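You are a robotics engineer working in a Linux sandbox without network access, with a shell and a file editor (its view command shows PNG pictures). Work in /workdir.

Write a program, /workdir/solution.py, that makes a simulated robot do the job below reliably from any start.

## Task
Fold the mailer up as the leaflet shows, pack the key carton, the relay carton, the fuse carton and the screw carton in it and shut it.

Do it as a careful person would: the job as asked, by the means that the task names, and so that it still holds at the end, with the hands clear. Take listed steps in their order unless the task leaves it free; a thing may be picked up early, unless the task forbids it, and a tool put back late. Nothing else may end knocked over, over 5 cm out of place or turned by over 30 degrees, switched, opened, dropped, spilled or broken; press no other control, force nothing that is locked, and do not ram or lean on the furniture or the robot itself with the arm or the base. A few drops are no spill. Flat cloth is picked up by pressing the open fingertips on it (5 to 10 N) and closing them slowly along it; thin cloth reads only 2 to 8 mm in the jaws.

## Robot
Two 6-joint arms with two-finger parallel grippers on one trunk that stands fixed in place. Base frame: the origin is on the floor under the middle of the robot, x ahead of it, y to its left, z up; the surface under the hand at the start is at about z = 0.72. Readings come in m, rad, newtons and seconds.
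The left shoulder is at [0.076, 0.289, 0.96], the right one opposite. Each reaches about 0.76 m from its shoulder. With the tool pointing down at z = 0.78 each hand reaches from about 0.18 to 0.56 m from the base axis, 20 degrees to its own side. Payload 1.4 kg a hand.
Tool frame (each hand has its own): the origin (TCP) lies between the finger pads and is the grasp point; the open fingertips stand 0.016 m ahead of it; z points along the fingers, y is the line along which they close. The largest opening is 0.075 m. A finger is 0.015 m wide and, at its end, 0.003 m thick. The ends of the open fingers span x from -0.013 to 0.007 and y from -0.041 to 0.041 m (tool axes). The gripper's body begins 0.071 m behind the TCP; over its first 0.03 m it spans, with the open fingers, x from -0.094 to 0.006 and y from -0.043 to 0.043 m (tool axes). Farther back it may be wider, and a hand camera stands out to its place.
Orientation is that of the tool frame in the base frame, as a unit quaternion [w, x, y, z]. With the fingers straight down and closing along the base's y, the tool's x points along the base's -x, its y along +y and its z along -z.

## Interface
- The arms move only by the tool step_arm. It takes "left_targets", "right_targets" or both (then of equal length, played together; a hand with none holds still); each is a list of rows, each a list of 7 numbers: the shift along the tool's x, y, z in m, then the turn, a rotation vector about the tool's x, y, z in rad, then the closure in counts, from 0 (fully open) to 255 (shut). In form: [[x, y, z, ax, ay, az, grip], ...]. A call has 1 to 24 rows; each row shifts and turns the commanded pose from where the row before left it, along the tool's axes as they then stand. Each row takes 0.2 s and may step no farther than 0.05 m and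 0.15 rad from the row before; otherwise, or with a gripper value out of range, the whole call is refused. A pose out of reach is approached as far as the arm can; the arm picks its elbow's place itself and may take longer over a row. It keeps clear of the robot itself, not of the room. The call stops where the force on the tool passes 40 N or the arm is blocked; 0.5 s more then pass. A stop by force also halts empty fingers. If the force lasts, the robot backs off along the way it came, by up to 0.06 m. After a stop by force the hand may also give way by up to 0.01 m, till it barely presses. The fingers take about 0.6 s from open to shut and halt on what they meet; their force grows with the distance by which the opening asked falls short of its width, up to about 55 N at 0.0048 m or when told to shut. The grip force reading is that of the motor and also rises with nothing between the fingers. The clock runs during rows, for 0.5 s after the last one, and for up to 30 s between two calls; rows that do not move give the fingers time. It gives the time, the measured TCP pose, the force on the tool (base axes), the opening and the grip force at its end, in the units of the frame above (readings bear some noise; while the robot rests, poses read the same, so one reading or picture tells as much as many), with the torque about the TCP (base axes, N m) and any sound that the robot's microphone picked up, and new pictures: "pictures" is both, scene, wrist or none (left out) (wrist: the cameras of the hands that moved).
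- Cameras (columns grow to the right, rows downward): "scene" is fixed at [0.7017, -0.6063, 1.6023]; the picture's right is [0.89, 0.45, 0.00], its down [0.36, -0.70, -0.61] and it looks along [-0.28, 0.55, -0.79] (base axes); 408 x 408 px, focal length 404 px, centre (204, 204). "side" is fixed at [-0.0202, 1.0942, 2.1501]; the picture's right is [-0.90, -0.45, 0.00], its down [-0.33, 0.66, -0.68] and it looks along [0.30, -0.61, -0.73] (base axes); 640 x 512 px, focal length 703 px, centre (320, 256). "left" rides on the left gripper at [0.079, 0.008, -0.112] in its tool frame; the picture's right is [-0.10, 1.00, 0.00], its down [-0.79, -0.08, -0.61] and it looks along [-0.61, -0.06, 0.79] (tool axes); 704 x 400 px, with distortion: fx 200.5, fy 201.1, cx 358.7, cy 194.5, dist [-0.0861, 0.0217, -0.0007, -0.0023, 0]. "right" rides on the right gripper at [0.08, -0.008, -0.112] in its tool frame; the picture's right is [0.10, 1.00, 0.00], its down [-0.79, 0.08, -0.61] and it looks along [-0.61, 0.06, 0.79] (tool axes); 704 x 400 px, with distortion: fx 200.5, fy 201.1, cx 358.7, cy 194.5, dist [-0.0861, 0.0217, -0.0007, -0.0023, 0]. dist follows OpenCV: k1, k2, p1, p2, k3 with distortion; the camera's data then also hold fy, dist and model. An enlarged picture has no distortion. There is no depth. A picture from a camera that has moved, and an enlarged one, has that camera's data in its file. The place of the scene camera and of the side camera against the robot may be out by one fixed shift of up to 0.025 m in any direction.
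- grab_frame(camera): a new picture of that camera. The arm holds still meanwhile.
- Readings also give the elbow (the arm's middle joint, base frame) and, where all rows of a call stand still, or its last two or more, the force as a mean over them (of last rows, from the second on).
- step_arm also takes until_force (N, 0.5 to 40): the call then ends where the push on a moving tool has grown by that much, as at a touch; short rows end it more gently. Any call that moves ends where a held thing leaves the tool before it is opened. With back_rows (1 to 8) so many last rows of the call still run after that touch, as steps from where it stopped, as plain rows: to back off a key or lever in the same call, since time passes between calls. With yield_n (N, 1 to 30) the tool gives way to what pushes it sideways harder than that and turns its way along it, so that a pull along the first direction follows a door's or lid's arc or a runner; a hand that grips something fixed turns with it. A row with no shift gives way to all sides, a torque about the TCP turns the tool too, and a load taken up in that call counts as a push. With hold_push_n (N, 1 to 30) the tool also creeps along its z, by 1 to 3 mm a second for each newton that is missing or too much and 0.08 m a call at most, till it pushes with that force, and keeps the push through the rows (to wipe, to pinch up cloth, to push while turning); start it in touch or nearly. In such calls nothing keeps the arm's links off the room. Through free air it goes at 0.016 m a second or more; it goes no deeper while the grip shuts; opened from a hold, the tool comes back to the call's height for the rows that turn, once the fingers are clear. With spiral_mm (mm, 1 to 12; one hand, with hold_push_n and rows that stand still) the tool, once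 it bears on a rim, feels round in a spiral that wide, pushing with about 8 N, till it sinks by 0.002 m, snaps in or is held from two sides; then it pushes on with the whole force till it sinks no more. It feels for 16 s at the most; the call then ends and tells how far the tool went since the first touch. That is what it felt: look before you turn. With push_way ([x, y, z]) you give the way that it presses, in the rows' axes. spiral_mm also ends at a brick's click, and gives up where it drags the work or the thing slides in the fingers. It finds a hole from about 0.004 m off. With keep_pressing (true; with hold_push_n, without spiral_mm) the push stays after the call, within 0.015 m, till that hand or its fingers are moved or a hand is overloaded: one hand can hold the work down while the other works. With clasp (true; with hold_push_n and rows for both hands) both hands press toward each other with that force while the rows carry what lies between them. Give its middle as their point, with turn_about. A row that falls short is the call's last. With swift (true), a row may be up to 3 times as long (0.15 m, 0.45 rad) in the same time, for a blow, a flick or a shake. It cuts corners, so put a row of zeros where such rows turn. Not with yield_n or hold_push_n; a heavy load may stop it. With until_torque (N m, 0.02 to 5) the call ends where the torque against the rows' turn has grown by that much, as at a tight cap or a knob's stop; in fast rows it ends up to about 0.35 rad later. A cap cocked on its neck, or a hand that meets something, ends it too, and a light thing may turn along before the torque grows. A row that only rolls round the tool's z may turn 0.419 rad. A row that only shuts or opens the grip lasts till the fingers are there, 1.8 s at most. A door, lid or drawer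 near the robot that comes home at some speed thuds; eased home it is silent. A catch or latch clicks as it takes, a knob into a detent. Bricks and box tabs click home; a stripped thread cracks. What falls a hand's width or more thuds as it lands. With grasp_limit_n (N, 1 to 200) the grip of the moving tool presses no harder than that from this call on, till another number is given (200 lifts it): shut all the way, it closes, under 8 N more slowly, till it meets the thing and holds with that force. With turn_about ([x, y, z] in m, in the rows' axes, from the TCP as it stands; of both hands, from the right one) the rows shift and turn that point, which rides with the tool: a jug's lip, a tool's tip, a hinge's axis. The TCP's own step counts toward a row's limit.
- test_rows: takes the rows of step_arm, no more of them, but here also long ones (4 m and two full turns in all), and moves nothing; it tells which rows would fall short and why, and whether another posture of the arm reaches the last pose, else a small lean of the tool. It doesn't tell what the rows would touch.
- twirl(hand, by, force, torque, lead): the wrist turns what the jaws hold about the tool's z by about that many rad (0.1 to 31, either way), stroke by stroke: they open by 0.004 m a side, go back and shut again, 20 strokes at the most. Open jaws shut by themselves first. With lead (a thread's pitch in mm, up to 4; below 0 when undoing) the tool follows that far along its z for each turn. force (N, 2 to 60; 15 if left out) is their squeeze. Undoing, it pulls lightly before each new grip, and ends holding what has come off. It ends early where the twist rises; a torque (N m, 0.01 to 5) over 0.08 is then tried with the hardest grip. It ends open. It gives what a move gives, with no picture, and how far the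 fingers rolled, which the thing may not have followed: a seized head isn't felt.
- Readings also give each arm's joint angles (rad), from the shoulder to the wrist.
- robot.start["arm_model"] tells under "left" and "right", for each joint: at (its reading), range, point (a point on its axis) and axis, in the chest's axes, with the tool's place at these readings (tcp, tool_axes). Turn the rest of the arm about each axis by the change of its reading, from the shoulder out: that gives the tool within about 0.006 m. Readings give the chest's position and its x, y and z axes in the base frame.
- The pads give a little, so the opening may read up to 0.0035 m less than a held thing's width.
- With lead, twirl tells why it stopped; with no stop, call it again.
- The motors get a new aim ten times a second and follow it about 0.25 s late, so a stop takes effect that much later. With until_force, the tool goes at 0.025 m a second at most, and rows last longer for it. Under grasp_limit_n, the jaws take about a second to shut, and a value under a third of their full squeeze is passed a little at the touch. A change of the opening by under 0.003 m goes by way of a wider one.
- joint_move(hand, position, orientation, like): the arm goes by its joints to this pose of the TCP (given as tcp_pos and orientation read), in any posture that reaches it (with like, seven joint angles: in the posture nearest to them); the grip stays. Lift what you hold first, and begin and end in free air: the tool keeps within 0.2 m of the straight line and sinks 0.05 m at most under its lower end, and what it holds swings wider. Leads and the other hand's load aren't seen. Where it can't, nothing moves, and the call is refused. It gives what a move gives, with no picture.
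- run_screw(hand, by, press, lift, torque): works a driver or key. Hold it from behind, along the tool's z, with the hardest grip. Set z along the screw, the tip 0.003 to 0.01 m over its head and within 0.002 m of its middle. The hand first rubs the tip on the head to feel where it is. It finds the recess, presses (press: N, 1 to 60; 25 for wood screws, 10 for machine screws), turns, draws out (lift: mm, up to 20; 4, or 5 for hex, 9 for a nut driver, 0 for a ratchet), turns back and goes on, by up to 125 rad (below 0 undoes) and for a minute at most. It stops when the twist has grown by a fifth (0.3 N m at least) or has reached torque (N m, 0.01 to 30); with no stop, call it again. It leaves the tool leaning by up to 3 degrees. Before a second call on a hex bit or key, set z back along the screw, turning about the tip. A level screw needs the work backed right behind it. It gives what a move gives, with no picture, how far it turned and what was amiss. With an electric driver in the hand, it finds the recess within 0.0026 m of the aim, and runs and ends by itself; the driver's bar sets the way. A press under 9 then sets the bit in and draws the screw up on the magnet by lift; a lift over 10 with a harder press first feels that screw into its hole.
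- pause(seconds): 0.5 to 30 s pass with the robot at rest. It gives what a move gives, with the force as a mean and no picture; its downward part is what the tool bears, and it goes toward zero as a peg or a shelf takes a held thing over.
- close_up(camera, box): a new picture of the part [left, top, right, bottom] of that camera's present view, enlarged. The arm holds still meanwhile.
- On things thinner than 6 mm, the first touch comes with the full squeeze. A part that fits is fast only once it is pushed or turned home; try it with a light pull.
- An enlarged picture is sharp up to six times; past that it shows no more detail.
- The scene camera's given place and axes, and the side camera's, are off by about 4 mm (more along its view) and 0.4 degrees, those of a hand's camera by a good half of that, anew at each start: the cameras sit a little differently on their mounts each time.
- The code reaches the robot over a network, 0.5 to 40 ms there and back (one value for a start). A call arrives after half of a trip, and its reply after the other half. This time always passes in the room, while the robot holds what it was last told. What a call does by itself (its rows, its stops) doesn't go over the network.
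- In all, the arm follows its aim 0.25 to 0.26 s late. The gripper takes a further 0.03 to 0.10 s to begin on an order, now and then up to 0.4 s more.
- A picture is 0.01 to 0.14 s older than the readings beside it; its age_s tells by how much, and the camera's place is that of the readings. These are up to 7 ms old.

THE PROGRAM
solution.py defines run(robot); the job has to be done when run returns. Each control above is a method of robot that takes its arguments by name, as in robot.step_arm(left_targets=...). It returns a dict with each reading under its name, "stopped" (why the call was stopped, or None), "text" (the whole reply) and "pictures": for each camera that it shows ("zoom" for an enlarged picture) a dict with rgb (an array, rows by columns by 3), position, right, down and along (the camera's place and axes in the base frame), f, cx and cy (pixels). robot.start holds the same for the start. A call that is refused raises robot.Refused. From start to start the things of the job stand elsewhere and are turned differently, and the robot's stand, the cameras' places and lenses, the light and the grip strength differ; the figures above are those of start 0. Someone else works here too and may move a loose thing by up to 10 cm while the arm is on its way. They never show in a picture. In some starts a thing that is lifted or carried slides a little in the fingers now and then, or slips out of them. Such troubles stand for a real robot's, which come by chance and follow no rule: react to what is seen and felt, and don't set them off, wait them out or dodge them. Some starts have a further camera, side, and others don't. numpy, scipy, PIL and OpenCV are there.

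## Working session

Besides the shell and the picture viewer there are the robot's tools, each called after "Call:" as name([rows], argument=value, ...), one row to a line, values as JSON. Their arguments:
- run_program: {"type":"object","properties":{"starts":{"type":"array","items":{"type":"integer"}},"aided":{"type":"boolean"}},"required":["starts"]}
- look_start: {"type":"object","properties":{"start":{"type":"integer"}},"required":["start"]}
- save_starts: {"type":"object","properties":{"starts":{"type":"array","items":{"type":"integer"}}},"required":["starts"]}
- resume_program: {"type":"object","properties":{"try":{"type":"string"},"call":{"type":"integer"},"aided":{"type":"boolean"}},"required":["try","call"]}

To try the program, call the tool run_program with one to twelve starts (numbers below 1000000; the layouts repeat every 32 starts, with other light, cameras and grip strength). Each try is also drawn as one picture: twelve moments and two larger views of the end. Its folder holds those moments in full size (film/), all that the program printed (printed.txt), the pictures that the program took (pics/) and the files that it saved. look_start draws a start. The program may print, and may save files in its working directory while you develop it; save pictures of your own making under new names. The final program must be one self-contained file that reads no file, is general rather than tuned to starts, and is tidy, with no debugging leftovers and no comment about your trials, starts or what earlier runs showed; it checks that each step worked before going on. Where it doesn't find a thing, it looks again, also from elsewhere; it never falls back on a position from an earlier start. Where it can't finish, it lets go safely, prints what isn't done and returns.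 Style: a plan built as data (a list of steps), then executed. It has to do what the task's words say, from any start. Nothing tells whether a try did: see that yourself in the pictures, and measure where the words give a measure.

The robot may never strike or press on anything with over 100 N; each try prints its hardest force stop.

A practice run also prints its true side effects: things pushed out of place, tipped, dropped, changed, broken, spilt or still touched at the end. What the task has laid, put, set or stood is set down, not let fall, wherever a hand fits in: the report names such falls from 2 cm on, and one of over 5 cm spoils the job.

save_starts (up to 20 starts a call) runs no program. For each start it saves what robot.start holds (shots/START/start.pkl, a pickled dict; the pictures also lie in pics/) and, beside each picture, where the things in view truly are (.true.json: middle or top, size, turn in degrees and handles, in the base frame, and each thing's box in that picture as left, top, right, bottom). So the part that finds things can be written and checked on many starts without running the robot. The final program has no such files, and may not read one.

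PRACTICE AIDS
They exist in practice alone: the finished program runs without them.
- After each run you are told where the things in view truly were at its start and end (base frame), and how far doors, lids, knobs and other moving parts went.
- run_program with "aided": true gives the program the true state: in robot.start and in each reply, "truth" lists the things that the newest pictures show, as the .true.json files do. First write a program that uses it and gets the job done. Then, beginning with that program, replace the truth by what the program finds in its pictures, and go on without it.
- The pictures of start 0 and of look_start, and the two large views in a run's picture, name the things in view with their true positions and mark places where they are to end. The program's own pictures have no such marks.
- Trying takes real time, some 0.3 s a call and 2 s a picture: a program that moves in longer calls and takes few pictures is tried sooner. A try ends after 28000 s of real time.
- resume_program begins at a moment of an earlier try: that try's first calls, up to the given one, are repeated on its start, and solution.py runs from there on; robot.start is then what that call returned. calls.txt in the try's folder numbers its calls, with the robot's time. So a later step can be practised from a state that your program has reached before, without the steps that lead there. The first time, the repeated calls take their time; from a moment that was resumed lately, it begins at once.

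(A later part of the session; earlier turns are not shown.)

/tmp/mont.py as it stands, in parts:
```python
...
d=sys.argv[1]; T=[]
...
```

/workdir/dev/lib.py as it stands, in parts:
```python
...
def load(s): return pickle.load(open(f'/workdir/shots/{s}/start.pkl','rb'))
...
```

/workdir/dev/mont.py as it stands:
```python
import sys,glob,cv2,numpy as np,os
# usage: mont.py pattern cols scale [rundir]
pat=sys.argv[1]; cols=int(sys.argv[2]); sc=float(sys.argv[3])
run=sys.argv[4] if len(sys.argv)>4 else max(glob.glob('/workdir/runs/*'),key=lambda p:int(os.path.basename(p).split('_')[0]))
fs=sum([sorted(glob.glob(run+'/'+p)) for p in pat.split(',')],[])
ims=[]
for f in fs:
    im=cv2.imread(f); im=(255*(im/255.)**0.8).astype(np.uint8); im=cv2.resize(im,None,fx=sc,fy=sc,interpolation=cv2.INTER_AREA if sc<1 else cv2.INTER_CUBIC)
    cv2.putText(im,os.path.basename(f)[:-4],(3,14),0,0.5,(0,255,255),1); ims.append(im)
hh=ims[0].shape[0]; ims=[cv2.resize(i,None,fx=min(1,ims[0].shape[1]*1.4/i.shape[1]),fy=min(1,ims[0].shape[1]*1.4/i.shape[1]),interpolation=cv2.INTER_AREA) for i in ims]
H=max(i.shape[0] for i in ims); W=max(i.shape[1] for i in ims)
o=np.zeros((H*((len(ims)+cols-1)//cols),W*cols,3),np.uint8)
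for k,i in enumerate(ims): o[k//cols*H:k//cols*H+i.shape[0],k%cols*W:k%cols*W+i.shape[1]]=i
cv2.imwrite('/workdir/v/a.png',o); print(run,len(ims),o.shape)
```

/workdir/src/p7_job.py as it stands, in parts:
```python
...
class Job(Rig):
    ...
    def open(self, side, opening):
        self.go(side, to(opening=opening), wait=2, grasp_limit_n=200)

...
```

```bash
cd /workdir; cat src/p5b_bench.py | sed -n 1,50p; cat src/p7_job.py; cat src/p9_plan.py
```

```text
# ---------------------------------------------------------------- seeing the cartons and the bench

CARTONS = {  # length, width between the fingers, height
    'key': (138, 24, 16), 'relay': (50, 36, 21), 'fuse': (30, 42, 16), 'screw': (34, 46, 16)}
BENCH_TINT = (.21, .34, .45)
LABEL_SHARE = .87
LIKELY, SURE = .55, .64


def rectangle(T, length, width):
    return apply(T, np.array([(1, 1, 0), (-1, 1, 0), (-1, -1, 0), (1, -1, 0)]) * (length / 2, width / 2, 0))


def balanced(view, points):
    """The view's colours at these points, scaled so that the bench comes out as BENCH_TINT."""
    return (view.colours(points) / bench_colour(view.image) * BENCH_TINT).astype(np.float32)


def likeness(rgb, name):
    """From 0 to 1: how much the colours look like those of a carton, of its label or of the bench."""
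    r, g, b = np.moveaxis(rgb / (rgb.sum(-1, keepdims=True) + .05), -1, 0)
    excess = {'key': (b - g - 1.3 * abs(g - r)) / .03, 'relay': (g - np.maximum(r, b)) / .06,
              'fuse': (r - g - 1.3 * np.maximum(g - b, 0)) / .05, 'screw': (g - b - 1.7 * abs(r - g)) / .03,
              'label': np.minimum((rgb.min(-1) - .17) / .08, (rgb.min(-1) / (rgb.max(-1) + .01) - .68) / .12),
              'bench': 1 + (.05 - np.hypot(r - BENCH_TINT[0], b - BENCH_TINT[2] + .02)) / .06}[name]
    return np.clip(excess - .15, 0, 1).astype(np.float32)


def correlate(image, weights):
    return cv2.matchTemplate(image, weights.astype(np.float32), cv2.TM_CCORR)


def match_carton(view, name, centre, span, cell, yaws, base=BENCH):
    """The best match of a carton's white label and coloured rim within `span` of `centre`: its score and pose."""
    length, width, height = CARTONS[name]
    half, span = int((np.hypot(length, width) / 2 + 20) / cell), int(span / cell)
    grid = np.moveaxis(np.mgrid[-span - half:span + half + 1, -span - half:span + half + 1], 0, -1) * cell + centre[:2]
    rgb = balanced(view, np.dstack([grid, np.full(grid.shape[:2], base + height)]))
    white, colour = cv2.morphologyEx(likeness(rgb, 'label'), cv2.MORPH_CLOSE, np.ones((int(7 / cell) | 1,) * 2)), likeness(rgb, name)
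    offsets, best = np.moveaxis(np.mgrid[-half:half + 1, -half:half + 1], 0, -1) * cell, []
    for yaw in yaws:
        out = (np.abs(offsets @ turn((0, 0, 1), yaw)[:2, :2]) - np.array([length, width]) / 2 * LABEL_SHARE).max(-1)
        label, rim, around = (mask / mask.sum() for mask in (np.clip(.5 - out / cell, 0, 1), (out > 0) & (out < 8), (out > 8) & (out < 20)))
        score = correlate(white, label - rim) * np.clip(.2 + correlate(colour, rim) / (.08 if name == 'key' else .2), 0, 1)
        score -= correlate(white + .5 * colour, around) if base == BENCH else 0
        i, j = np.unravel_index(score.argmax(), score.shape)
        best.append((score[i, j], *(centre[:2] + (np.array([i, j]) - span) * cell), yaw))
    score, x, y, yaw = max(best)


# ---------------------------------------------------------------- the job
# Side 1 is the right, side -1 the left. Waypoints are written for the right hand and mirrored for the left.

RIGHT, LEFT = 1, -1
ROOM = flat_frame(0, 0, -90)
REST = to((200, -30, 120), stance(30, 5, 100), opening=0, tip=TIP)


def hand_of(side):
    return HANDS[side > 0]


def mirror(point, side):
    across, fingers = np.diag([side, 1., 1]), np.diag([1., side, 1])
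    return point | {key: change(point[key]) for key, change in (
        ('p', across.dot), ('push', across.dot), ('tip', fingers.dot), ('R', lambda R: across @ R @ fingers)) if point[key] is not None}


def on(panel, point, angles):
    """A point of the flat blank, and its panel's axes, with the creases at these angles."""
    T = panel_frames(angles)[panel]
    return apply(T, point), T[:3, :3]


class Job(Rig):
    """The robot with what it knows of the mailer, the cartons and the bench."""

    def __init__(self, robot):
        super().__init__(robot)
        self.place, self.angles = None, dict.fromkeys(NAMES[1:], 0.)
        self.cartons, self.bench, self.route, self.held, self.troubles = {}, None, None, None, []

    def arm(self, side):
        return self.arms[hand_of(side)]

    def failures(self, word=''):
        """How often the present step has failed, with this word in the reason."""
        return sum(word in trouble for trouble in self.troubles)

    def near(self):
        """The place nearest to the mailer's round which both hands move freely."""
        return flat_frame(np.clip(self.place[0, 3], 360, 420), np.clip(self.place[1, 3], -120, 0), -90)

    def tip(self, side):
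        """Where this hand's working point is."""
        return apply(inv(self.place) @ self.arm(side).pose(), self.arm(side).tip) * (side, 1, 1)

    def aim(self, side):
        return apply(inv(self.place) @ self.arm(side).aim, self.arm(side).tip) * (side, 1, 1)

    def go(self, side, own=None, other=None, place=None, **options):
        paths = {hand_of(s): [mirror(point, s) for point in as_list(path)] for s, path in ((side, own), (-side, other)) if path}
        self.move(self.place if place is None else place, paths, **options)

    def steer(self, side, path, **options):
        """Go point by point, leaning against what holds the hand back."""
        for point in path:
            self.go(side, point, wait=0, **options)
            self.arm(side).steer()

    def relax(self, side):
        self.arm(side).bias = np.zeros(6)

    def grip(self, side, force):
        push = self.place[:3, :3].T @ self.arm(side).push * (side, 1, 1)
        self.go(side, to(opening=0, push=push), grasp_limit_n=force)
        return self.arm(side).gap

    def open(self, side, opening):
        self.go(side, to(opening=opening), wait=2, grasp_limit_n=200)

    def hold(self, side, ready, spot, R):
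        """This hand goes along `ready` while the other one presses the mailer down at `spot`."""
        if self.held == (side, spot):
            return self.go(side, ready, wait=2)
        self.release()
        self.go(side, ready, [to((*spot, 110), R, opening=0, tip=TIP), to((*spot, 15), speed=20), to((*spot, 2), push=(0, 0, -2), speed=4),
                              to(push=(0, 0, -2)), to(push=(0, 0, -20))], wait=2)
        self.held = side, spot

    def release(self):
        if self.held:
            side, self.held = self.held[0], None
            self.go(side, other=[to(), to((*self.aim(-side)[:2], 110), speed=25), REST])

    def rest(self):
        self.release()
        self.go(RIGHT, REST, REST, self.near(), wait=2)
        self.anchor()

    def recover(self, sight):
        """Get the hands clear, and see how things stand: `sight` names the loose creases, or is a way to look."""
        self.held = None
        self.draw_back()
        if self.place is not None:
            self.go(RIGHT, *(to((*self.aim(side)[:2], max(self.aim(side)[2], 130))) for side in (RIGHT, LEFT)), speed=20)
            self.rest()
        if callable(sight):
            sight(self)
        elif sight is not None:
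            self.see(sight)

    def see(self, loose=(), side=None):
        """Look with the free hands, and update the mailer's place and the angles of the loose creases."""
        sides = [side] if side else [self.held[0]] if self.held else [LEFT, RIGHT]
        for again in range(3):
            views = self.look(*map(hand_of, sides))
            track = Track(views, self.place, self.angles).fit(loose)
            if track.share < .7:
                guesses = [Track(views, self.place, self.angles).search()]
                guesses += [] if any(self.angles.values()) else [Track(views, find_blank(views)[0], self.angles)]
                track = max(track, *(guess.fit(loose) for guess in guesses), key=lambda t: t.share)
            if track.share > .56 and track.found > 40:
                self.place = track.place
                return self.angles.update({name: track.angles[name] for name in creases_in(loose)})
            self.move(np.eye(4), {hand_of(s): to(apply(self.arm(s).aim, self.arm(s).tip) + (0, -25 * s, 25)) for s in sides}, wait=2)
        raise Trouble('the mailer is not seen')

    def see_closely(self, side):
        """The place of the flat panels as this hand sees them from where it hovers."""
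        view = self.look(hand_of(side))[0]
        flat = [name for name in NAMES if all(abs(a) < 5 for crease, a in self.angles.items() if carried_by(name, crease))]
        T, _, found = fit_flat(view, self.place, flat)
        shift = untwist(inv(self.place) @ view.pose @ T)
        if found < 50 or np.abs(shift[:3]).max() > 15 or np.abs(shift[3:]).max() > .06:
            raise Trouble('the mailer is not where it was')
        return view.pose @ T

    def expect(self, name, low, high):
        if not low <= self.angles[name] <= high:
            raise Trouble(f'the {name} panel stands at {self.angles[name]:.0f} degrees')


# ---------------------------------------------------------------- the plan

Step = namedtuple('Step', 'title action arguments sight back', defaults=((), None, 0))
TRIES = 5
LID = span('back', 60, 115) + span('lid', -20, 95) + span('left wing', 0, 140) + span('right wing', 0, 140) + span('tuck', 0, 120)
PLAN = [
    Step('find the mailer and the cartons', survey),
    Step('choose the working place', plan_route),
    *[Step(f'clear the way of the {name} carton', clear, (name,)) for name in CARTONS],
    Step('slide the blank to the working place', slide, (), [], back=len(CARTONS) + 1),
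    Step('fold the front wall up', fold_front, (), with_ears('front'), back=1),
    Step('lift the back wall', start_back, (), see_back),
    Step('fold the back wall up', fold_back, (), see_back, back=1),
    Step('bring the mailer within reach of both hands', carry, (STATION,), WALLS),
    *[Step(f'fold the {hand_of(side)} {wall} ear in', fold_ear, (side, wall), WALLS + span(f'{hand_of(side)} {wall} ear', -60, 130))
      for side in (RIGHT, LEFT) for wall in ('back', 'front')],
    *[Step(f'bend the {hand_of(side)} side flap up', start_side, (side,), WALLS + flap_shapes(hand_of(side))) for side in (RIGHT, LEFT)],
    Step('square the front wall', square_front, (), WALLS),
    Step('square the back wall', square_back, (), WALLS),
    *[Step(f'fold the {hand_of(side)} side wall up and lock it', fold_side, (side,), flap_shapes(hand_of(side))) for side in (RIGHT, LEFT)],
    *[Step(f'press the {hand_of(side)} side wall home', press_ridge, (side,), WALLS) for side in (RIGHT, LEFT)],
    Step('bring the box in front of the robot', carry, (PACKING,), WALLS),
    *[Step(f'pack the {name} carton', pack, (name,), []) for name in CARTONS],
    Step('fold the right wing', fold_wing, (RIGHT,), LID),
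    Step('fold the left wing and the tuck flap', fold_tuck, (), LID),
    Step('swing the lid down', swing_lid, (), span('lid', -20, 95), back=1),
    Step('press the lid shut', press_lid, (), span('lid', -20, 95))]


def attempt(job, title, action, *arguments):
    """Tells what went wrong, if anything did."""
    try:
        action(job, *arguments)
    except (Trouble, job.robot.Refused) as trouble:
        print(f'Could not {title}: {trouble}')
        return repr(trouble)
    return None


def execute(job, plan, done=0):
    """Do the steps in turn. After a failure the hands let go, and the work resumes `back` steps earlier."""
    troubles = defaultdict(list)
    while done < len(plan):
        step, job.troubles = plan[done], troubles[done]
        trouble = attempt(job, step.title, step.action, *step.arguments)
        if not trouble:
            done += 1
            continue
        job.troubles.append(trouble)
        if all(attempt(job, 'get a clear view', Job.recover, step.sight) for _ in range(3)) or job.failures() == TRIES:
            break
        done -= step.back
    return plan[done:]


def run(robot):
    job = Job(robot)
    left = execute(job, PLAN)
    if left:
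        attempt(job, 'get the hands clear', Job.recover, None)
    print('Not done: ' + '; '.join(step.title for step in left) if left else 'The mailer is folded, packed and shut.')
```

```bash
cd /workdir; cat /tmp/mont.py; ls runs/101_start240/pics | sed -n '/^3[0-3]/p' | grep png | tr '\n' ' '; sed -n 50,90p src/p5b_bench.py; grep -n "def locate" -A32 src/p8a_prepare.py
```

```text
import cv2,numpy as np,sys,glob
d=sys.argv[1]; T=[]
for n in sys.argv[2:]:
    f=glob.glob(f'/workdir/runs/{d}/pics/{int(n):03d}_*.png')[0]; im=cv2.imread(f); im=cv2.convertScaleAbs(im,alpha=120/im.mean()); im=cv2.resize(im,None,fx=.7,fy=.7,interpolation=cv2.INTER_AREA); cv2.putText(im,f.split('/')[-1][:-4],(5,270),0,.6,(0,0,255),2); T.append(im)
while len(T)%3: T.append(T[0]*0)
cv2.imwrite('/tmp/m.png',np.vstack([np.hstack(T[i:i+3]) for i in range(0,len(T),3)]))
301_left.png 302_right.png 312_left.png 313_right.png 315_left.png 316_right.png 319_left.png 325_right.png 327_left.png 331_left.png     score, x, y, yaw = max(best)
    return score, flat_frame(x, y, yaw, base)


def sight_carton(view, name, centre, span, base=BENCH):
    T = match_carton(view, name, centre, span, 3, range(0, 180, 6 if name == 'key' else 15), base)[1]
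    return match_carton(view, name, T[:3, 3], 6, .6, yaw_of(T) + np.arange(-12, 12.1, 1.5), base)


class Bench:
    """A map of the bench top: where it is bare, and its near edge."""
    CELL, ORIGIN, SHAPE = 5, np.array([60, -700]), (180, 280)

    def __init__(self, views, loose):
        """`loose` are the outlines of the things that will be moved away."""
        self.points = np.moveaxis(np.indices(self.SHAPE), 0, -1) * self.CELL + self.ORIGIN
        blue = np.array([likeness(balanced(v, np.dstack([self.points, np.full(self.SHAPE, BENCH)])), 'bench') > .5 for v in views])
        bare = cv2.morphologyEx(blue.any(0).astype(np.uint8), cv2.MORPH_OPEN, np.ones((3, 3))) > 0
        rows = np.where(bare[:, 70:170].any(0), bare[:, 70:170].argmax(0), 0)
        self.edge = self.ORIGIN[0] + self.CELL * (np.percentile(rows, 35) - .5)
        taken = ~bare & ~self.stamp(loose, 20) & (self.points[..., 0] > self.edge + 25)
        self.taken = cv2.morphologyEx(taken.astype(np.uint8), cv2.MORPH_OPEN, np.ones((2, 2))) > 0
        self.free = self.CELL * (distance_transform_edt(~self.taken) - distance_transform_edt(self.taken))

    def clearance(self, place):
        """How far the flat blank at this place is from anything that has to stay."""
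        points = apply(place, np.c_[EDGES[:, 1:3], np.zeros(len(EDGES))])[:, :2]
        return self.free[tuple(np.clip((points - self.ORIGIN) / self.CELL + .5, 0, np.array(self.SHAPE) - 1).astype(int).T)].min()

    def stamp(self, outlines, margin=0):
        mask = np.zeros(self.SHAPE, np.uint8)
        for outline in outlines:
            cv2.fillPoly(mask, [np.round((outline[:, :2] - self.ORIGIN)[:, ::-1] * 16 / self.CELL).astype(np.int32)], 1, shift=4)
        return cv2.dilate(mask, cv2.getStructuringElement(cv2.MORPH_ELLIPSE, (2 * (margin // self.CELL) + 1,) * 2)) > 0


def footprint(place):
    return [apply(place, np.c_[outline, np.zeros(len(outline))]) for _, _, _, outline in PANELS.values()]
55:def locate(job, name, views=(), least=LIKELY):
56-    """Find a carton anywhere in these views, or else from further lookouts."""
57-    sights = [(least, None)]
58-    for lookout in (*LOOKOUTS, None):
59-        sights += [sight_carton(view, name, view.pose[:3, 3] + 100 * view.pose[:3, 2], 300) for view in views]
60-        score, T = max(sights, key=lambda sight: sight[0])
61-        if score > SURE or lookout is None:
62-            break
63-        views = look_from(job, ROOM, *lookout)
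64-    if T is None:
65-        raise Trouble(f'the {name} carton is not seen')
66-    return T
67-
68-
69-def between(A, B, t):
70-    return flat_frame(*(A[:2, 3] + t * (B[:2, 3] - A[:2, 3])), yaw_of(A) + t * wrap(yaw_of(B) - yaw_of(A)))
71-
72-
73-def distance(A, B):
74-    """How far the mailer's rim moves from one place to the other."""
75-    return np.linalg.norm(A[:2, 3] - B[:2, 3]) + 200 * abs(np.radians(wrap(yaw_of(A) - yaw_of(B))))
76-
77-
78-def plan_route(job):
79-    """Choose where the blank is to lie, and a way there that keeps clear of all that has to stay."""
80-    def route(shift):
81-        n = int((distance(job.place, goal) + np.hypot(*shift)) / 7) + 2
82-        return [frame((*(shift * sin(180 * t)), 0)) @ between(job.place, goal, t) for t in np.linspace(0, 1, n)]
83-
84-    def cost(shift):
85-        return np.mean([max(0, 50 - bench.clearance(place)) ** 2 for place in route(shift)]) / 20 + np.hypot(*shift) / 10
86-    bench = job.bench
87-    x = STATION[0] if bench.edge < 257 else np.clip(STATION[0], bench.edge + 66, bench.edge + 88)
```

```bash
cd /workdir; cat src/p6_rig.py; cat src/p2_arm.py
```

```text
# ---------------------------------------------------------------- moving


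class Trouble(Exception):
    """A step cannot be done."""


def to(p=None, R=None, push=(0, 0, 0), opening=None, tip=None, speed=None):
    """A waypoint: where the tool's point `tip` goes, the tool's orientation, its push in N and the opening."""
    return dict(p=p, R=R, push=np.array(push, float), opening=opening, tip=tip, speed=speed)


def as_list(path):
    return path if isinstance(path, list) else [path]


def row_between(A, B, opening):
    v = untwist(inv(A) @ B)
    return [*map(float, v[:3] / 1e3), *map(float, v[3:]), int(round(255 * (1 - opening / OPEN)))]


def in_rows(sent, script):
    """The script, a list of {hand: (pose, opening)}, with steps put in where a row would be too long."""
    rows = []
    for order in script:
        steps = [untwist(inv(sent[h]) @ T) for h, (T, _) in order.items()]
        n = int(max(max(np.linalg.norm(v[:3]) / 49, np.linalg.norm(v[3:]) / .148) for v in steps)) + 1
        rows += [{h: (blend(sent[h], T, i / n), opening) for h, (T, opening) in order.items()} for i in range(1, n + 1)]
        sent = {h: T for h, (T, _) in order.items()}
    return rows


class Rig:
    """The robot: both arms, moved along waypoints, and its cameras."""

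    def __init__(self, robot):
        self.robot = robot
        self.arms = {h: Arm(robot.start, h) for h in HANDS}
        self.clicks = 0

    def call(self, control, **arguments):
        reply = getattr(self.robot, control)(**arguments)
        if 'left_tcp_pos' in reply:
            for arm in self.arms.values():
                arm.read(reply)
            self.clicks += reply['text'].partition('heard:')[2].count('click')
        return reply

    def views(self, reply):
        return [View(picture, self.arms.get(name)) for name, picture in reply['pictures'].items()]

    def look(self, *cameras):
        return [self.views(self.call('grab_frame', camera=c))[0] for c in cameras]

    def orders(self, arm, path, place, speed, spin):
        """The commanded poses and openings, row by row, that take one arm along its waypoints."""
        orders = []
        for point in path:
            arm.tip = arm.tip if point['tip'] is None else np.array(point['tip'], float)
            arm.opening = arm.opening if point['opening'] is None else point['opening']
            A, push = arm.aim @ frame(arm.tip), place[:3, :3] @ point['push']
            B = frame(A[:3, 3] if point['p'] is None else apply(place, point['p']),
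                      A[:3, :3] if point['R'] is None else place[:3, :3] @ point['R'])
            for A, B in arm.legs(A, B):
                v = untwist(inv(A) @ B)
                n = int(max(np.linalg.norm(v[:3]) / (point['speed'] or speed), np.linalg.norm(v[3:]) / spin,
                            np.linalg.norm(push - arm.push) / 4) * .999) + 1
                for t in np.arange(1, n + 1) / n:
                    arm.aim = blend(A, B, t) @ frame(-arm.tip)
                    orders.append((arm.command(arm.aim, arm.push + (push - arm.push) * t), arm.opening))
                arm.push = push
        return orders

    def move(self, place, paths, speed=35, spin=.13, wait=1, **options):
        """Play waypoints, given per hand in the frame `place`; speed and spin are per row."""
        orders = {h: self.orders(self.arms[h], as_list(p), place, speed, spin) for h, p in paths.items()}
        self.play([{h: o[min(i, len(o) - 1)] for h, o in orders.items()} for i in range(max(map(len, orders.values())) + wait)], **options)

    def play(self, script, carrying=False, **options):
        """Send the script. A row that falls a little short is passed over, and so is card leaving a finger, unless a hand is carrying."""
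        while script:
            sent = {h: arm.sent for h, arm in self.arms.items()}
            script = in_rows(sent, script)
            rows = {h + '_targets': [row_between(A, *order[h]) for A, order in zip([sent[h]] + [order[h][0] for order in script], script[:24])]
                    for h in script[0]}
            reply = self.call('step_arm', **rows, **options)
            if reply['stopped']:
                for hand, arm in self.arms.items():
                    arm.sent, arm.adrift = read_pose(reply, hand), True
                slip = re.search(r'row (\d+).*left the tool', reply['stopped'])
                if carrying or not slip:
                    raise Trouble(reply['stopped'])
                script = [{h: (sent[h], arm.opening) for h, arm in self.arms.items()} | order for order in script[int(slip[1]):] or script[-1:]]
                continue
            short = re.search(r'out of reach.*?row (\d+).*short by ([\d.]+) m', reply['text'])
            played = int(short[1]) if short else min(len(script), 24)
            for hand, (T, _) in script[played - 1].items():
                self.arms[hand].sent = T
                self.arms[hand].adrift |= bool(short)
            if 'out of reach' in reply['text'] and not (short and float(short[2]) < .0065):
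                raise Trouble('a pose was out of reach')
            script = script[played:]

    def anchor(self):
        """After a stop the arms hold commands that are known only roughly: give them exact ones. For free air only."""
        for hand, arm in self.arms.items():
            if arm.adrift:
                x, y, z, w = Rotation.from_matrix(arm.sent[:3, :3]).as_quat()
                self.call('joint_move', hand=hand, position=list(map(float, arm.sent[:3, 3] / 1e3)), orientation=list(map(float, (w, x, y, z))))
                arm.adrift = False

    def halt(self):
        """Stop pushing, and take up the aims from where the arms are."""
        self.call('pause', seconds=.5)
        for arm in self.arms.values():
            arm.restart()
        self.move(np.eye(4), {h: to() for h in HANDS})

    def draw_back(self):
        """Let go and draw both hands back."""
        self.halt()
        self.move(np.eye(4), {h: to(opening=min(a.gap + 20, OPEN) * (a.gap > 1)) for h, a in self.arms.items()}, wait=2, grasp_limit_n=200)
        self.move(np.eye(4), {h: to(apply(a.aim, a.tip - (0, 0, 30)) + (0, -12 * a.side, 45)) for h, a in self.arms.items()}, speed=12)
        self.anchor()
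# ---------------------------------------------------------------- arms

JOINTS = [0, 1, 3, 4, 5, 6]
STIFFNESS = np.array([80, 80, 80, 10, 10, 10]) * 1e3      # N mm / rad
FLEX = np.array([.5, .5, 4, 4, 4, 4]) * 1e-6              # rad / N mm, beyond the encoders
DRAG = np.array([4, 13, 8, 6, 8, 6]) * 1e-3               # rad by which friction holds a joint back
SHOULDER_TORQUE = 9300                                    # N mm; with more, the arm counts as blocked
STRAIGHT = .52                                            # rad; with a straighter elbow, friction reads as a great force
MOST_BIAS = np.array([.03, .03, .03, .12, .1, .05])
LINK_MASS = np.array([1.3, 1, .45, .4, .65])
SHOULDER = np.array([60, 300])                            # the left arm's upright axis
OPEN = 75.0
TIP = np.array([1., 0, 16])


def read_pose(reply, hand):
    w, x, y, z = reply[hand + '_orientation']
    return frame(np.array(reply[hand + '_tcp_pos']) * 1e3, Rotation.from_quat([x, y, z, w]).as_matrix())


class Arm:
    """One arm: its kinematics, what calibration adds to them, and the command that it holds."""

    def __init__(self, start, hand):
        model, chest = start['arm_model'][hand], np.array(start['chest position'])
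        self.hand, self.side = hand, 1 if hand == 'right' else -1
        self.at, self.range = np.array(model['at'])[JOINTS], np.array(model['range'])[JOINTS]
        self.points, self.axes = (np.array(model['point'])[JOINTS] + chest) * 1e3, unit(np.array(model['axis'])[JOINTS])
        self.home = frame((np.array(model['tcp']) + chest) * 1e3, Rotation.from_matrix(np.array(model['tool_axes']).T).as_matrix())
        self.skew = [np.cross(np.eye(3), a) for a in self.axes]
        self.nominal_mount = frame((79.5, -7.75 * self.side, -111.3),
                                   Rotation.from_euler('xyz', (-37.74, 0, 90 - 5.585 * self.side), degrees=True).as_matrix())
        self.mount, self.offset, self.gain = self.nominal_mount, np.zeros(6), np.zeros(6)
        self.way, self.opening, self.tip, self.adrift = np.zeros(6), OPEN, TIP, False
        self.sent = read_pose(start, hand)
        self.read(start)
        self.restart()

    def read(self, reply):
        self.q = np.array(reply[self.hand + '_joint angles'])[JOINTS]
        self.gap = reply[self.hand + '_finger_gap'] * 1e3
        self.force, self.torque = np.array(reply[self.hand + '_force']), np.array(reply[self.hand + '_torque']) * 1e3

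    def restart(self):
        """Take up the aim from where the arm stands."""
        self.aim, self.goal, self.push, self.bias = self.pose(), self.q.copy(), np.zeros(3), np.zeros(6)

    def chain(self, q):
        R, p, axes, points = np.eye(3), np.zeros(3), [], []
        for d, axis, point, K in zip(q - self.at, self.axes, self.points, self.skew):
            axes.append(R @ axis)
            points.append(R @ point + p)
            R = R @ (np.eye(3) + np.sin(d) * K + (1 - np.cos(d)) * K @ K)
            p = points[-1] - R @ point
        return frame(p, R) @ self.home, np.array(axes), np.array(points)

    def jacobian(self, q):
        T, axes, points = self.chain(q)
        return T, np.vstack([np.cross(axes, T[:3, 3] - points).T, axes.T])

    def gravity(self, q):
        T, A, P = self.chain(q)
        centres = np.array([(P[1] + P[2]) / 2, (P[2] + P[3]) / 2, P[4], P[5], apply(T, (-40, 0, -80))])
        levers = np.array([np.zeros(3)] + [LINK_MASS[j - 1:] @ (centres[j - 1:] - P[j]) for j in range(1, 6)])
        return 9.81 * (A[:, 1] * levers[:, 0] - A[:, 0] * levers[:, 1])

    def error(self, q):
        """By how much the joints truly stand beyond the readings q."""
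        return self.offset + self.gain * (q - self.at) + FLEX * self.gravity(q)

    def pose(self):
        """Where the tool truly is."""
        load = self.jacobian(self.q)[1].T @ np.r_[self.force, self.torque] * (np.linalg.norm(self.force) > 6)
        return self.chain(self.q + self.error(self.q) + FLEX * load / 2)[0]

    def solve(self, T, q):
        """Readings at which the tool is truly at T, and the miss in mm."""
        q = q + self.error(q)
        for _ in range(40):
            A, J = self.jacobian(q)
            e = np.r_[T[:3, 3] - A[:3, 3], Rotation.from_matrix(T[:3, :3] @ A[:3, :3].T).as_rotvec() * 200]
            if np.abs(e).max() < .05:
                break
            J[3:] *= 200
            d = J.T @ np.linalg.solve(J @ J.T + 100 * np.eye(6), e)
            q = q + d * min(1, .5 / np.abs(d).max())
            q[2] = max(q[2], .3)
        return q - self.error(q - self.error(q)), np.abs(e).max()

    def room(self, q):
        """How far, in rad, the joints are from their stops and the elbow from straight."""
        return min((q - self.range[:, 0]).min(), (self.range[:, 1] - q).min(), q[2] - STRAIGHT)

    def reach(self, T, elbow=np.pi):
        """The room at pose T; below 0 if it is out of reach or needs the elbow bent further than this."""
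        q, miss = self.solve(T, self.at)
        return self.room(q) if miss < 1 and q[2] < elbow else -1 - miss / 100

    def nearest(self, T):
        """Readings within the joints' ranges that put the tip where T has it, with the tool turned as nearly as can be."""
        def miss(q):
            A = inv(T) @ self.chain(q + self.error(q))[0]
            return np.r_[apply(A, self.tip) - self.tip, untwist(A)[3:] * 25]
        bounds = np.maximum(self.range[:, 0], (-9, -9, STRAIGHT, -9, -9, -9)) + .05, self.range[:, 1] - .05
        return least_squares(miss, np.clip(self.goal, *bounds), bounds=bounds, max_nfev=20).x

    def legs(self, A, B):
        """The way between two poses of the tip, split in two where the wrist has far to roll."""
        if np.trace(A[:3, :3].T @ B[:3, :3]) > 0:
            return [(A, B)]
        q = self.solve(B @ frame(-self.tip), self.at)[0]
        middle = frame((A[:3, 3] + B[:3, 3]) / 2, self.chain((q + self.goal) / 2)[0][:3, :3])
        return [(A, middle), (middle, B)]

    def steer(self):
        """Lean the command against what keeps the tool off its aim."""
        lag = self.goal - self.solve(self.pose(), self.q)[0]
        self.bias = np.clip(self.bias + .7 * lag, -MOST_BIAS, MOST_BIAS)

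    def command(self, T, push):
        """The pose to send so that the soft joints bring the tool to T with its tip pushing so."""
        q, miss = self.solve(T, self.goal)
        q = q if miss < 1 and self.room(q) > .05 else self.nearest(T)
        self.way, self.goal = np.clip(self.way + (q - self.goal) / .002, -1, 1), q
        A, J = self.jacobian(q)
        torque = J.T @ np.r_[push, np.cross(A[:3, :3] @ self.tip, push)]
        torque *= min(1, SHOULDER_TORQUE / (abs(torque[1]) + 1))
        return self.chain(np.clip(q + self.way * DRAG + self.bias + torque * (1 / STIFFNESS + FLEX / 2), *(self.range + (.02, -.02)).T))[0]
```

```bash
cd /workdir; python3 /tmp/mont.py 101_start240 315 319 325 327 331 $(ls runs/101_start240/pics | grep png | awk -F_ '$1>331{print $1}' | head -4); ls runs/101_start240/pics | grep png | tail -30 | tr '\n' ' '; cat runs/101_start240/pics/319_left.json
```

```text
415_left.png 416_right.png 423_left.png 424_right.png 426_left.png 427_right.png 430_right.png 432_left.png 433_right.png 436_left.png 437_right.png 439_left.png 440_right.png 442_left.png 443_right.png 450_left.png 451_right.png 453_left.png 454_right.png 457_right.png 459_left.png 460_right.png 462_left.png 463_right.png 465_left.png 466_right.png 468_left.png 469_right.png 477_left.png 478_right.png {"position": [0.3552, 0.3398, 0.9193], "right": [0.0965, 0.9943, 0.0437], "down": [0.8185, -0.1043, 0.565], "along": [0.5663, -0.0188, -0.824], "f": 200.5, "cx": 358.7, "cy": 194.5, "fy": 201.1, "dist": [-0.0861, 0.0217, -0.0007, -0.0023, 0], "model": "radial", "age_s": 0.053}
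```

View /tmp/m.png

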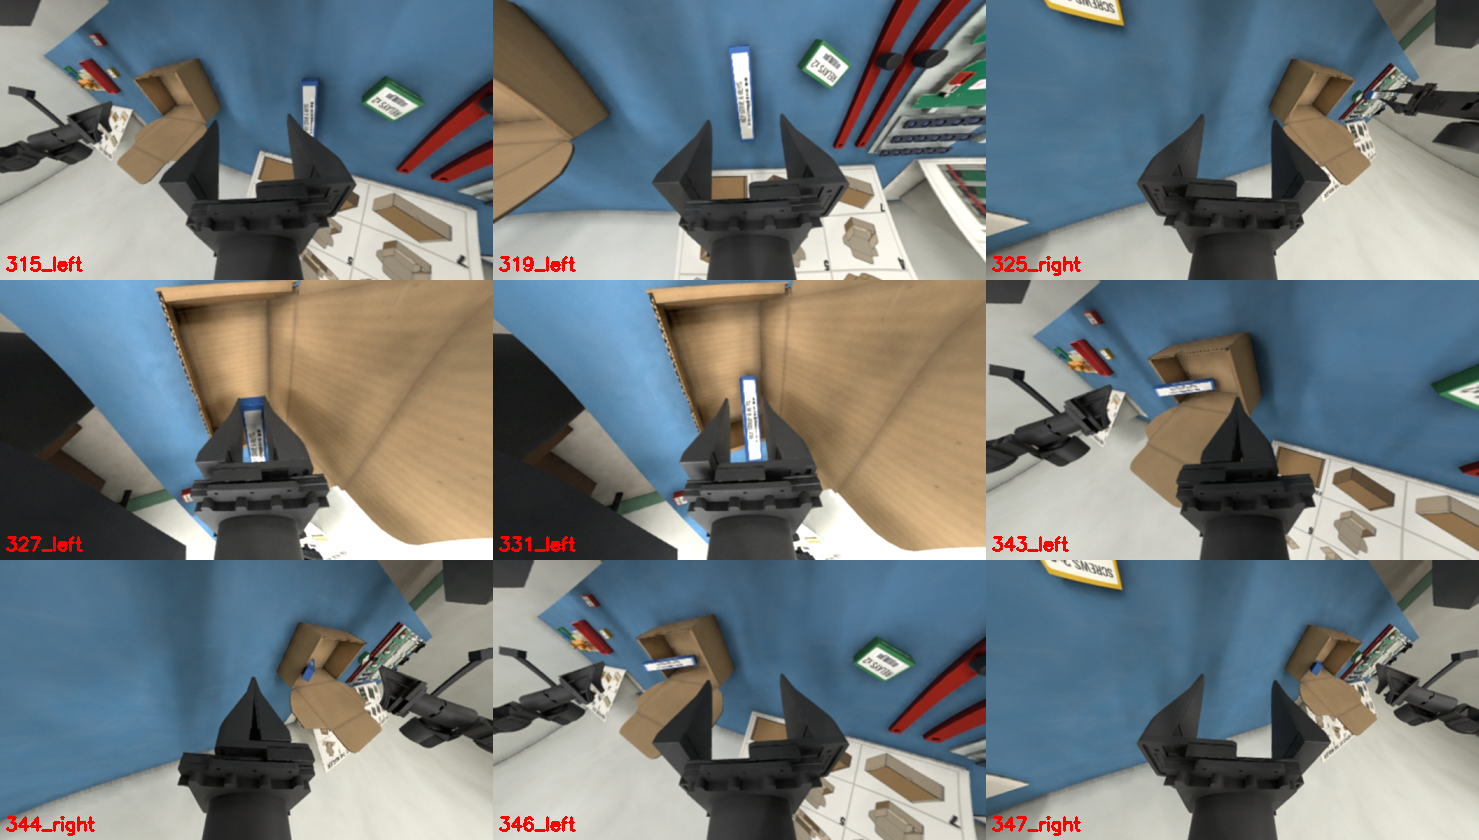

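```bash
cd /workdir; cat runs/101_start231/printed.txt; ls runs/101_start231/pics | grep png | awk -F_ '$1>285 && $1<400' | tr '\n' ' '; sed -n 300,385p runs/101_start231/calls.txt | awk '{printf "%s:%s:%s ", $1,$2,substr($4,1,4)}'; echo; ls runs/101_start231/film
```

```text
Could not pack the relay carton: stopped in row 10 (left hand): the arm was blocked (forearm on something outside); the commanded pose is now the measured one
Could not pack the relay carton: stopped in row 10 (left hand): the arm was blocked (forearm on something outside); the commanded pose is now the measured one
Could not pack the relay carton: stopped in row 10 (left hand): the arm was blocked (forearm on something outside); the commanded pose is now the measured one
The mailer is folded, packed and shut.
301_left.png 302_right.png 310_left.png 311_right.png 320_left.png 321_right.png 332_left.png 333_right.png 335_left.png 336_right.png 339_left.png 344_right.png 346_left.png 350_left.png 354_left.png 355_right.png 357_left.png 358_right.png 362_left.png 372_left.png 373_right.png 375_left.png 376_right.png 381_left.png 383_left.png 393_left.png 394_right.png 396_left.png 397_right.png 300:584.4:step 301:584.4:grab 302:587.8:step 303:589.1:step 304:591.4:step 305:591.5:grab 306:593.6:step 307:597.2:step 308:597.2:grab 309:597.2:grab 310:599.2:step 311:599.2:grab 312:599.3:grab 313:601.9:step 314:603.9:step 315:605.0:step 316:605.0:grab 317:608.2:step 318:609.2:paus 319:610.1:step 320:611.3:step 321:613.4:step 322:614.2:join 323:614.9:join 324:616.3:step 325:619.0:step 326:619.0:grab 327:619.1:grab 328:620.8:step 329:620.8:grab 330:620.8:grab 331:623.5:step 332:625.4:step 333:626.6:step 334:626.6:grab 335:628.1:step 336:628.1:grab 337:631.2:step 338:632.3:paus 339:633.2:step 340:634.4:step 341:636.5:step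 342:637.3:join 343:638.0:join 344:639.1:step 345:641.9:step 346:641.9:grab 347:642.0:grab 348:643.6:step 349:643.7:grab 350:643.7:grab 351:646.4:step 352:648.3:step 353:649.5:step 354:649.5:grab 355:652.7:step 356:653.7:paus 357:654.6:step 358:655.8:step 359:658.0:step 360:658.7:join 361:659.4:join 362:660.6:step 363:663.3:step 364:663.4:grab 365:663.4:grab 366:665.1:step 367:665.1:grab 368:665.2:grab 369:667.8:step 370:669.8:step 371:670.9:step 372:670.9:grab 373:672.4:step 374:672.4:grab 375:675.1:step 376:678.0:step 377:679.2:step 378:682.3:step 379:682.4:grab 380:684.8:step 381:686.1:step 382:688.3:step 383:688.3:grab 384:692.0:step 385:692.0:grab 
00_0s.png
01_37s.png
02_71s.png
03_112s.png
04_158s.png
05_228s.png
06_290s.png
07_407s.png
08_563s.png
09_694s.png
10_812s.png
11_946s.png
```

View /workdir/runs/101_start231/film.png

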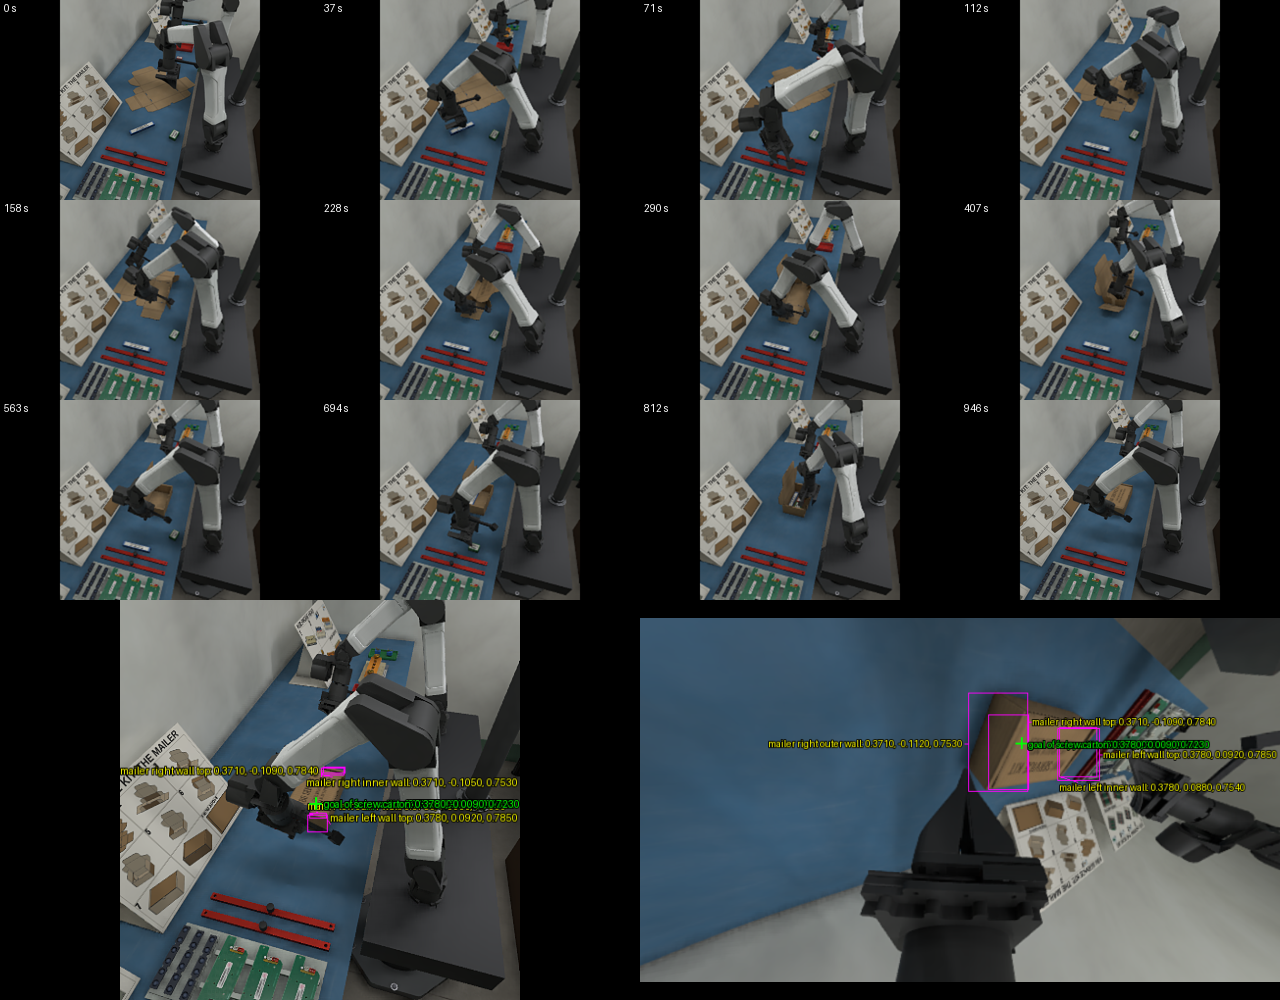

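```bash
cd /workdir; python3 /tmp/mont.py 101_start231 357 362 381 383 $(ls runs/101_start231/pics | grep png | awk -F_ '$1>397{print $1}' | head -12 | tail -8); for n in $(ls runs/101_start231/pics | grep left.json | awk -F_ '$1>355 && $1<450'); do echo $n $(python3 -c "
import json;d=json.load(open('runs/101_start231/pics/$n'));print(d['position'],d['along'])"); done; grep -n "def reachable" -A22 src/p8a_prepare.py; grep -n "def leaning" -A10 src/*.py
```

```text
357_left.json [0.2704, 0.362, 0.939] [0.6347, -0.5275, -0.5647]
362_left.json [0.2419, 0.2156, 0.9406] [0.1924, -0.1068, -0.9754]
372_left.json [0.2602, 0.2783, 0.9355] [0.6359, -0.5269, -0.5639]
375_left.json [0.2698, 0.363, 0.9392] [0.6366, -0.5273, -0.5628]
381_left.json [0.2423, 0.2139, 0.94] [0.1925, -0.1051, -0.9756]
383_left.json [0.2472, 0.2155, 0.9413] [0.1839, -0.1423, -0.9726]
393_left.json [0.2588, 0.2785, 0.9354] [0.6352, -0.524, -0.5674]
396_left.json [0.2695, 0.357, 0.9395] [0.6374, -0.5238, -0.565]
401_left.json [0.2489, 0.2128, 0.9404] [0.2074, -0.1458, -0.9673]
412_left.json [0.2587, 0.2731, 0.9351] [0.6378, -0.5231, -0.5652]
415_left.json [0.2699, 0.3573, 0.939] [0.637, -0.5275, -0.5622]
420_left.json [0.2473, 0.2127, 0.9392] [0.2013, -0.1444, -0.9689]
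422_left.json [0.243, 0.2149, 0.9393] [0.1944, -0.1092, -0.9748]
427_left.json [0.3248, 0.3052, 0.9081] [-0.1062, -0.2146, -0.9709]
431_left.json [0.3275, 0.2921, 0.9462] [-0.1012, -0.2107, -0.9723]
433_left.json [0.2692, 0.3573, 0.94] [0.6288, -0.53, -0.569]
438_left.json [0.2303, 0.3143, 0.914] [0.578, -0.108, -0.8088]
445_left.json [0.3387, 0.1117, 0.942] [0.0217, -0.5982, -0.801]
449_left.json [0.3384, 0.1151, 0.9431] [0.0301, -0.5958, -0.8025]
122:def reachable(arm, T, elbow=np.pi):
123-    """The arm gets there, and the gripper's body keeps off the robot's platform; the camera may stand over it."""
124-    camera, *corners = apply(T, [(86, 0, -117), (-94, 43, -70), (-94, -43, -70), (6, 43, -70), (6, -43, -70)])
125-    return camera[0] > (197 if camera[2] < 880 else 150) and np.min(corners, 0)[0] > 172 and arm.reach(T, elbow) > .1
126-
127-
128-def cage_reach(job, cage, route):
129-    """For how many places of the route the two hands can keep their fingertips in these nooks."""
130-    for i in range(0, len(route) + 2, 3):
131-        right, left = (nook_point(route[min(i, len(route) - 1)], nook, 15 * (i == 0)) for nook in cage)
132-        if left[1] - right[1] < 130 or not all(
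133-                p[0] > max(job.bench.edge + 10, 180) and reachable(job.arm(side), frame(p, poking(side, p)) @ frame(-TIP))
134-                for side, p in ((RIGHT, right), (LEFT, left))):
135-            return max(i - 2, 0)
136-    return len(route)
137-
138-
139-def best_cage(job, route):
140-    return max(((cage_reach(job, cage, route), cage) for cage in CAGES), key=lambda choice: choice[0])
141-
142-
143-def can_slide(job, route):
144-    count = best_cage(job, route)[0]
src/p1_geom.py:82:def leaning(tilt, toward, fin):
src/p1_geom.py-83-    """Fingers `tilt` degrees off straight down, tips toward heading `toward`, fins toward heading `fin`."""
src/p1_geom.py-84-    return turn((sin(toward), -cos(toward), 0), tilt) @ tool((0, 0, -1), (cos(fin), sin(fin), 0))
src/p1_geom.py-85-
src/p1_geom.py-86-
src/p1_geom.py-87-def stance(outward, forward=0, fin=90):
src/p1_geom.py-88-    """In the mailer's frame: the hand leans so far toward +x and toward -y, its fins toward heading `fin`."""
src/p1_geom.py-89-    return turn((0, 1, 0), outward) @ turn((1, 0, 0), forward) @ leaning(0, 0, fin)
src/p1_geom.py-90-
src/p1_geom.py-91-
src/p1_geom.py-92-def lookup(table, key):
```

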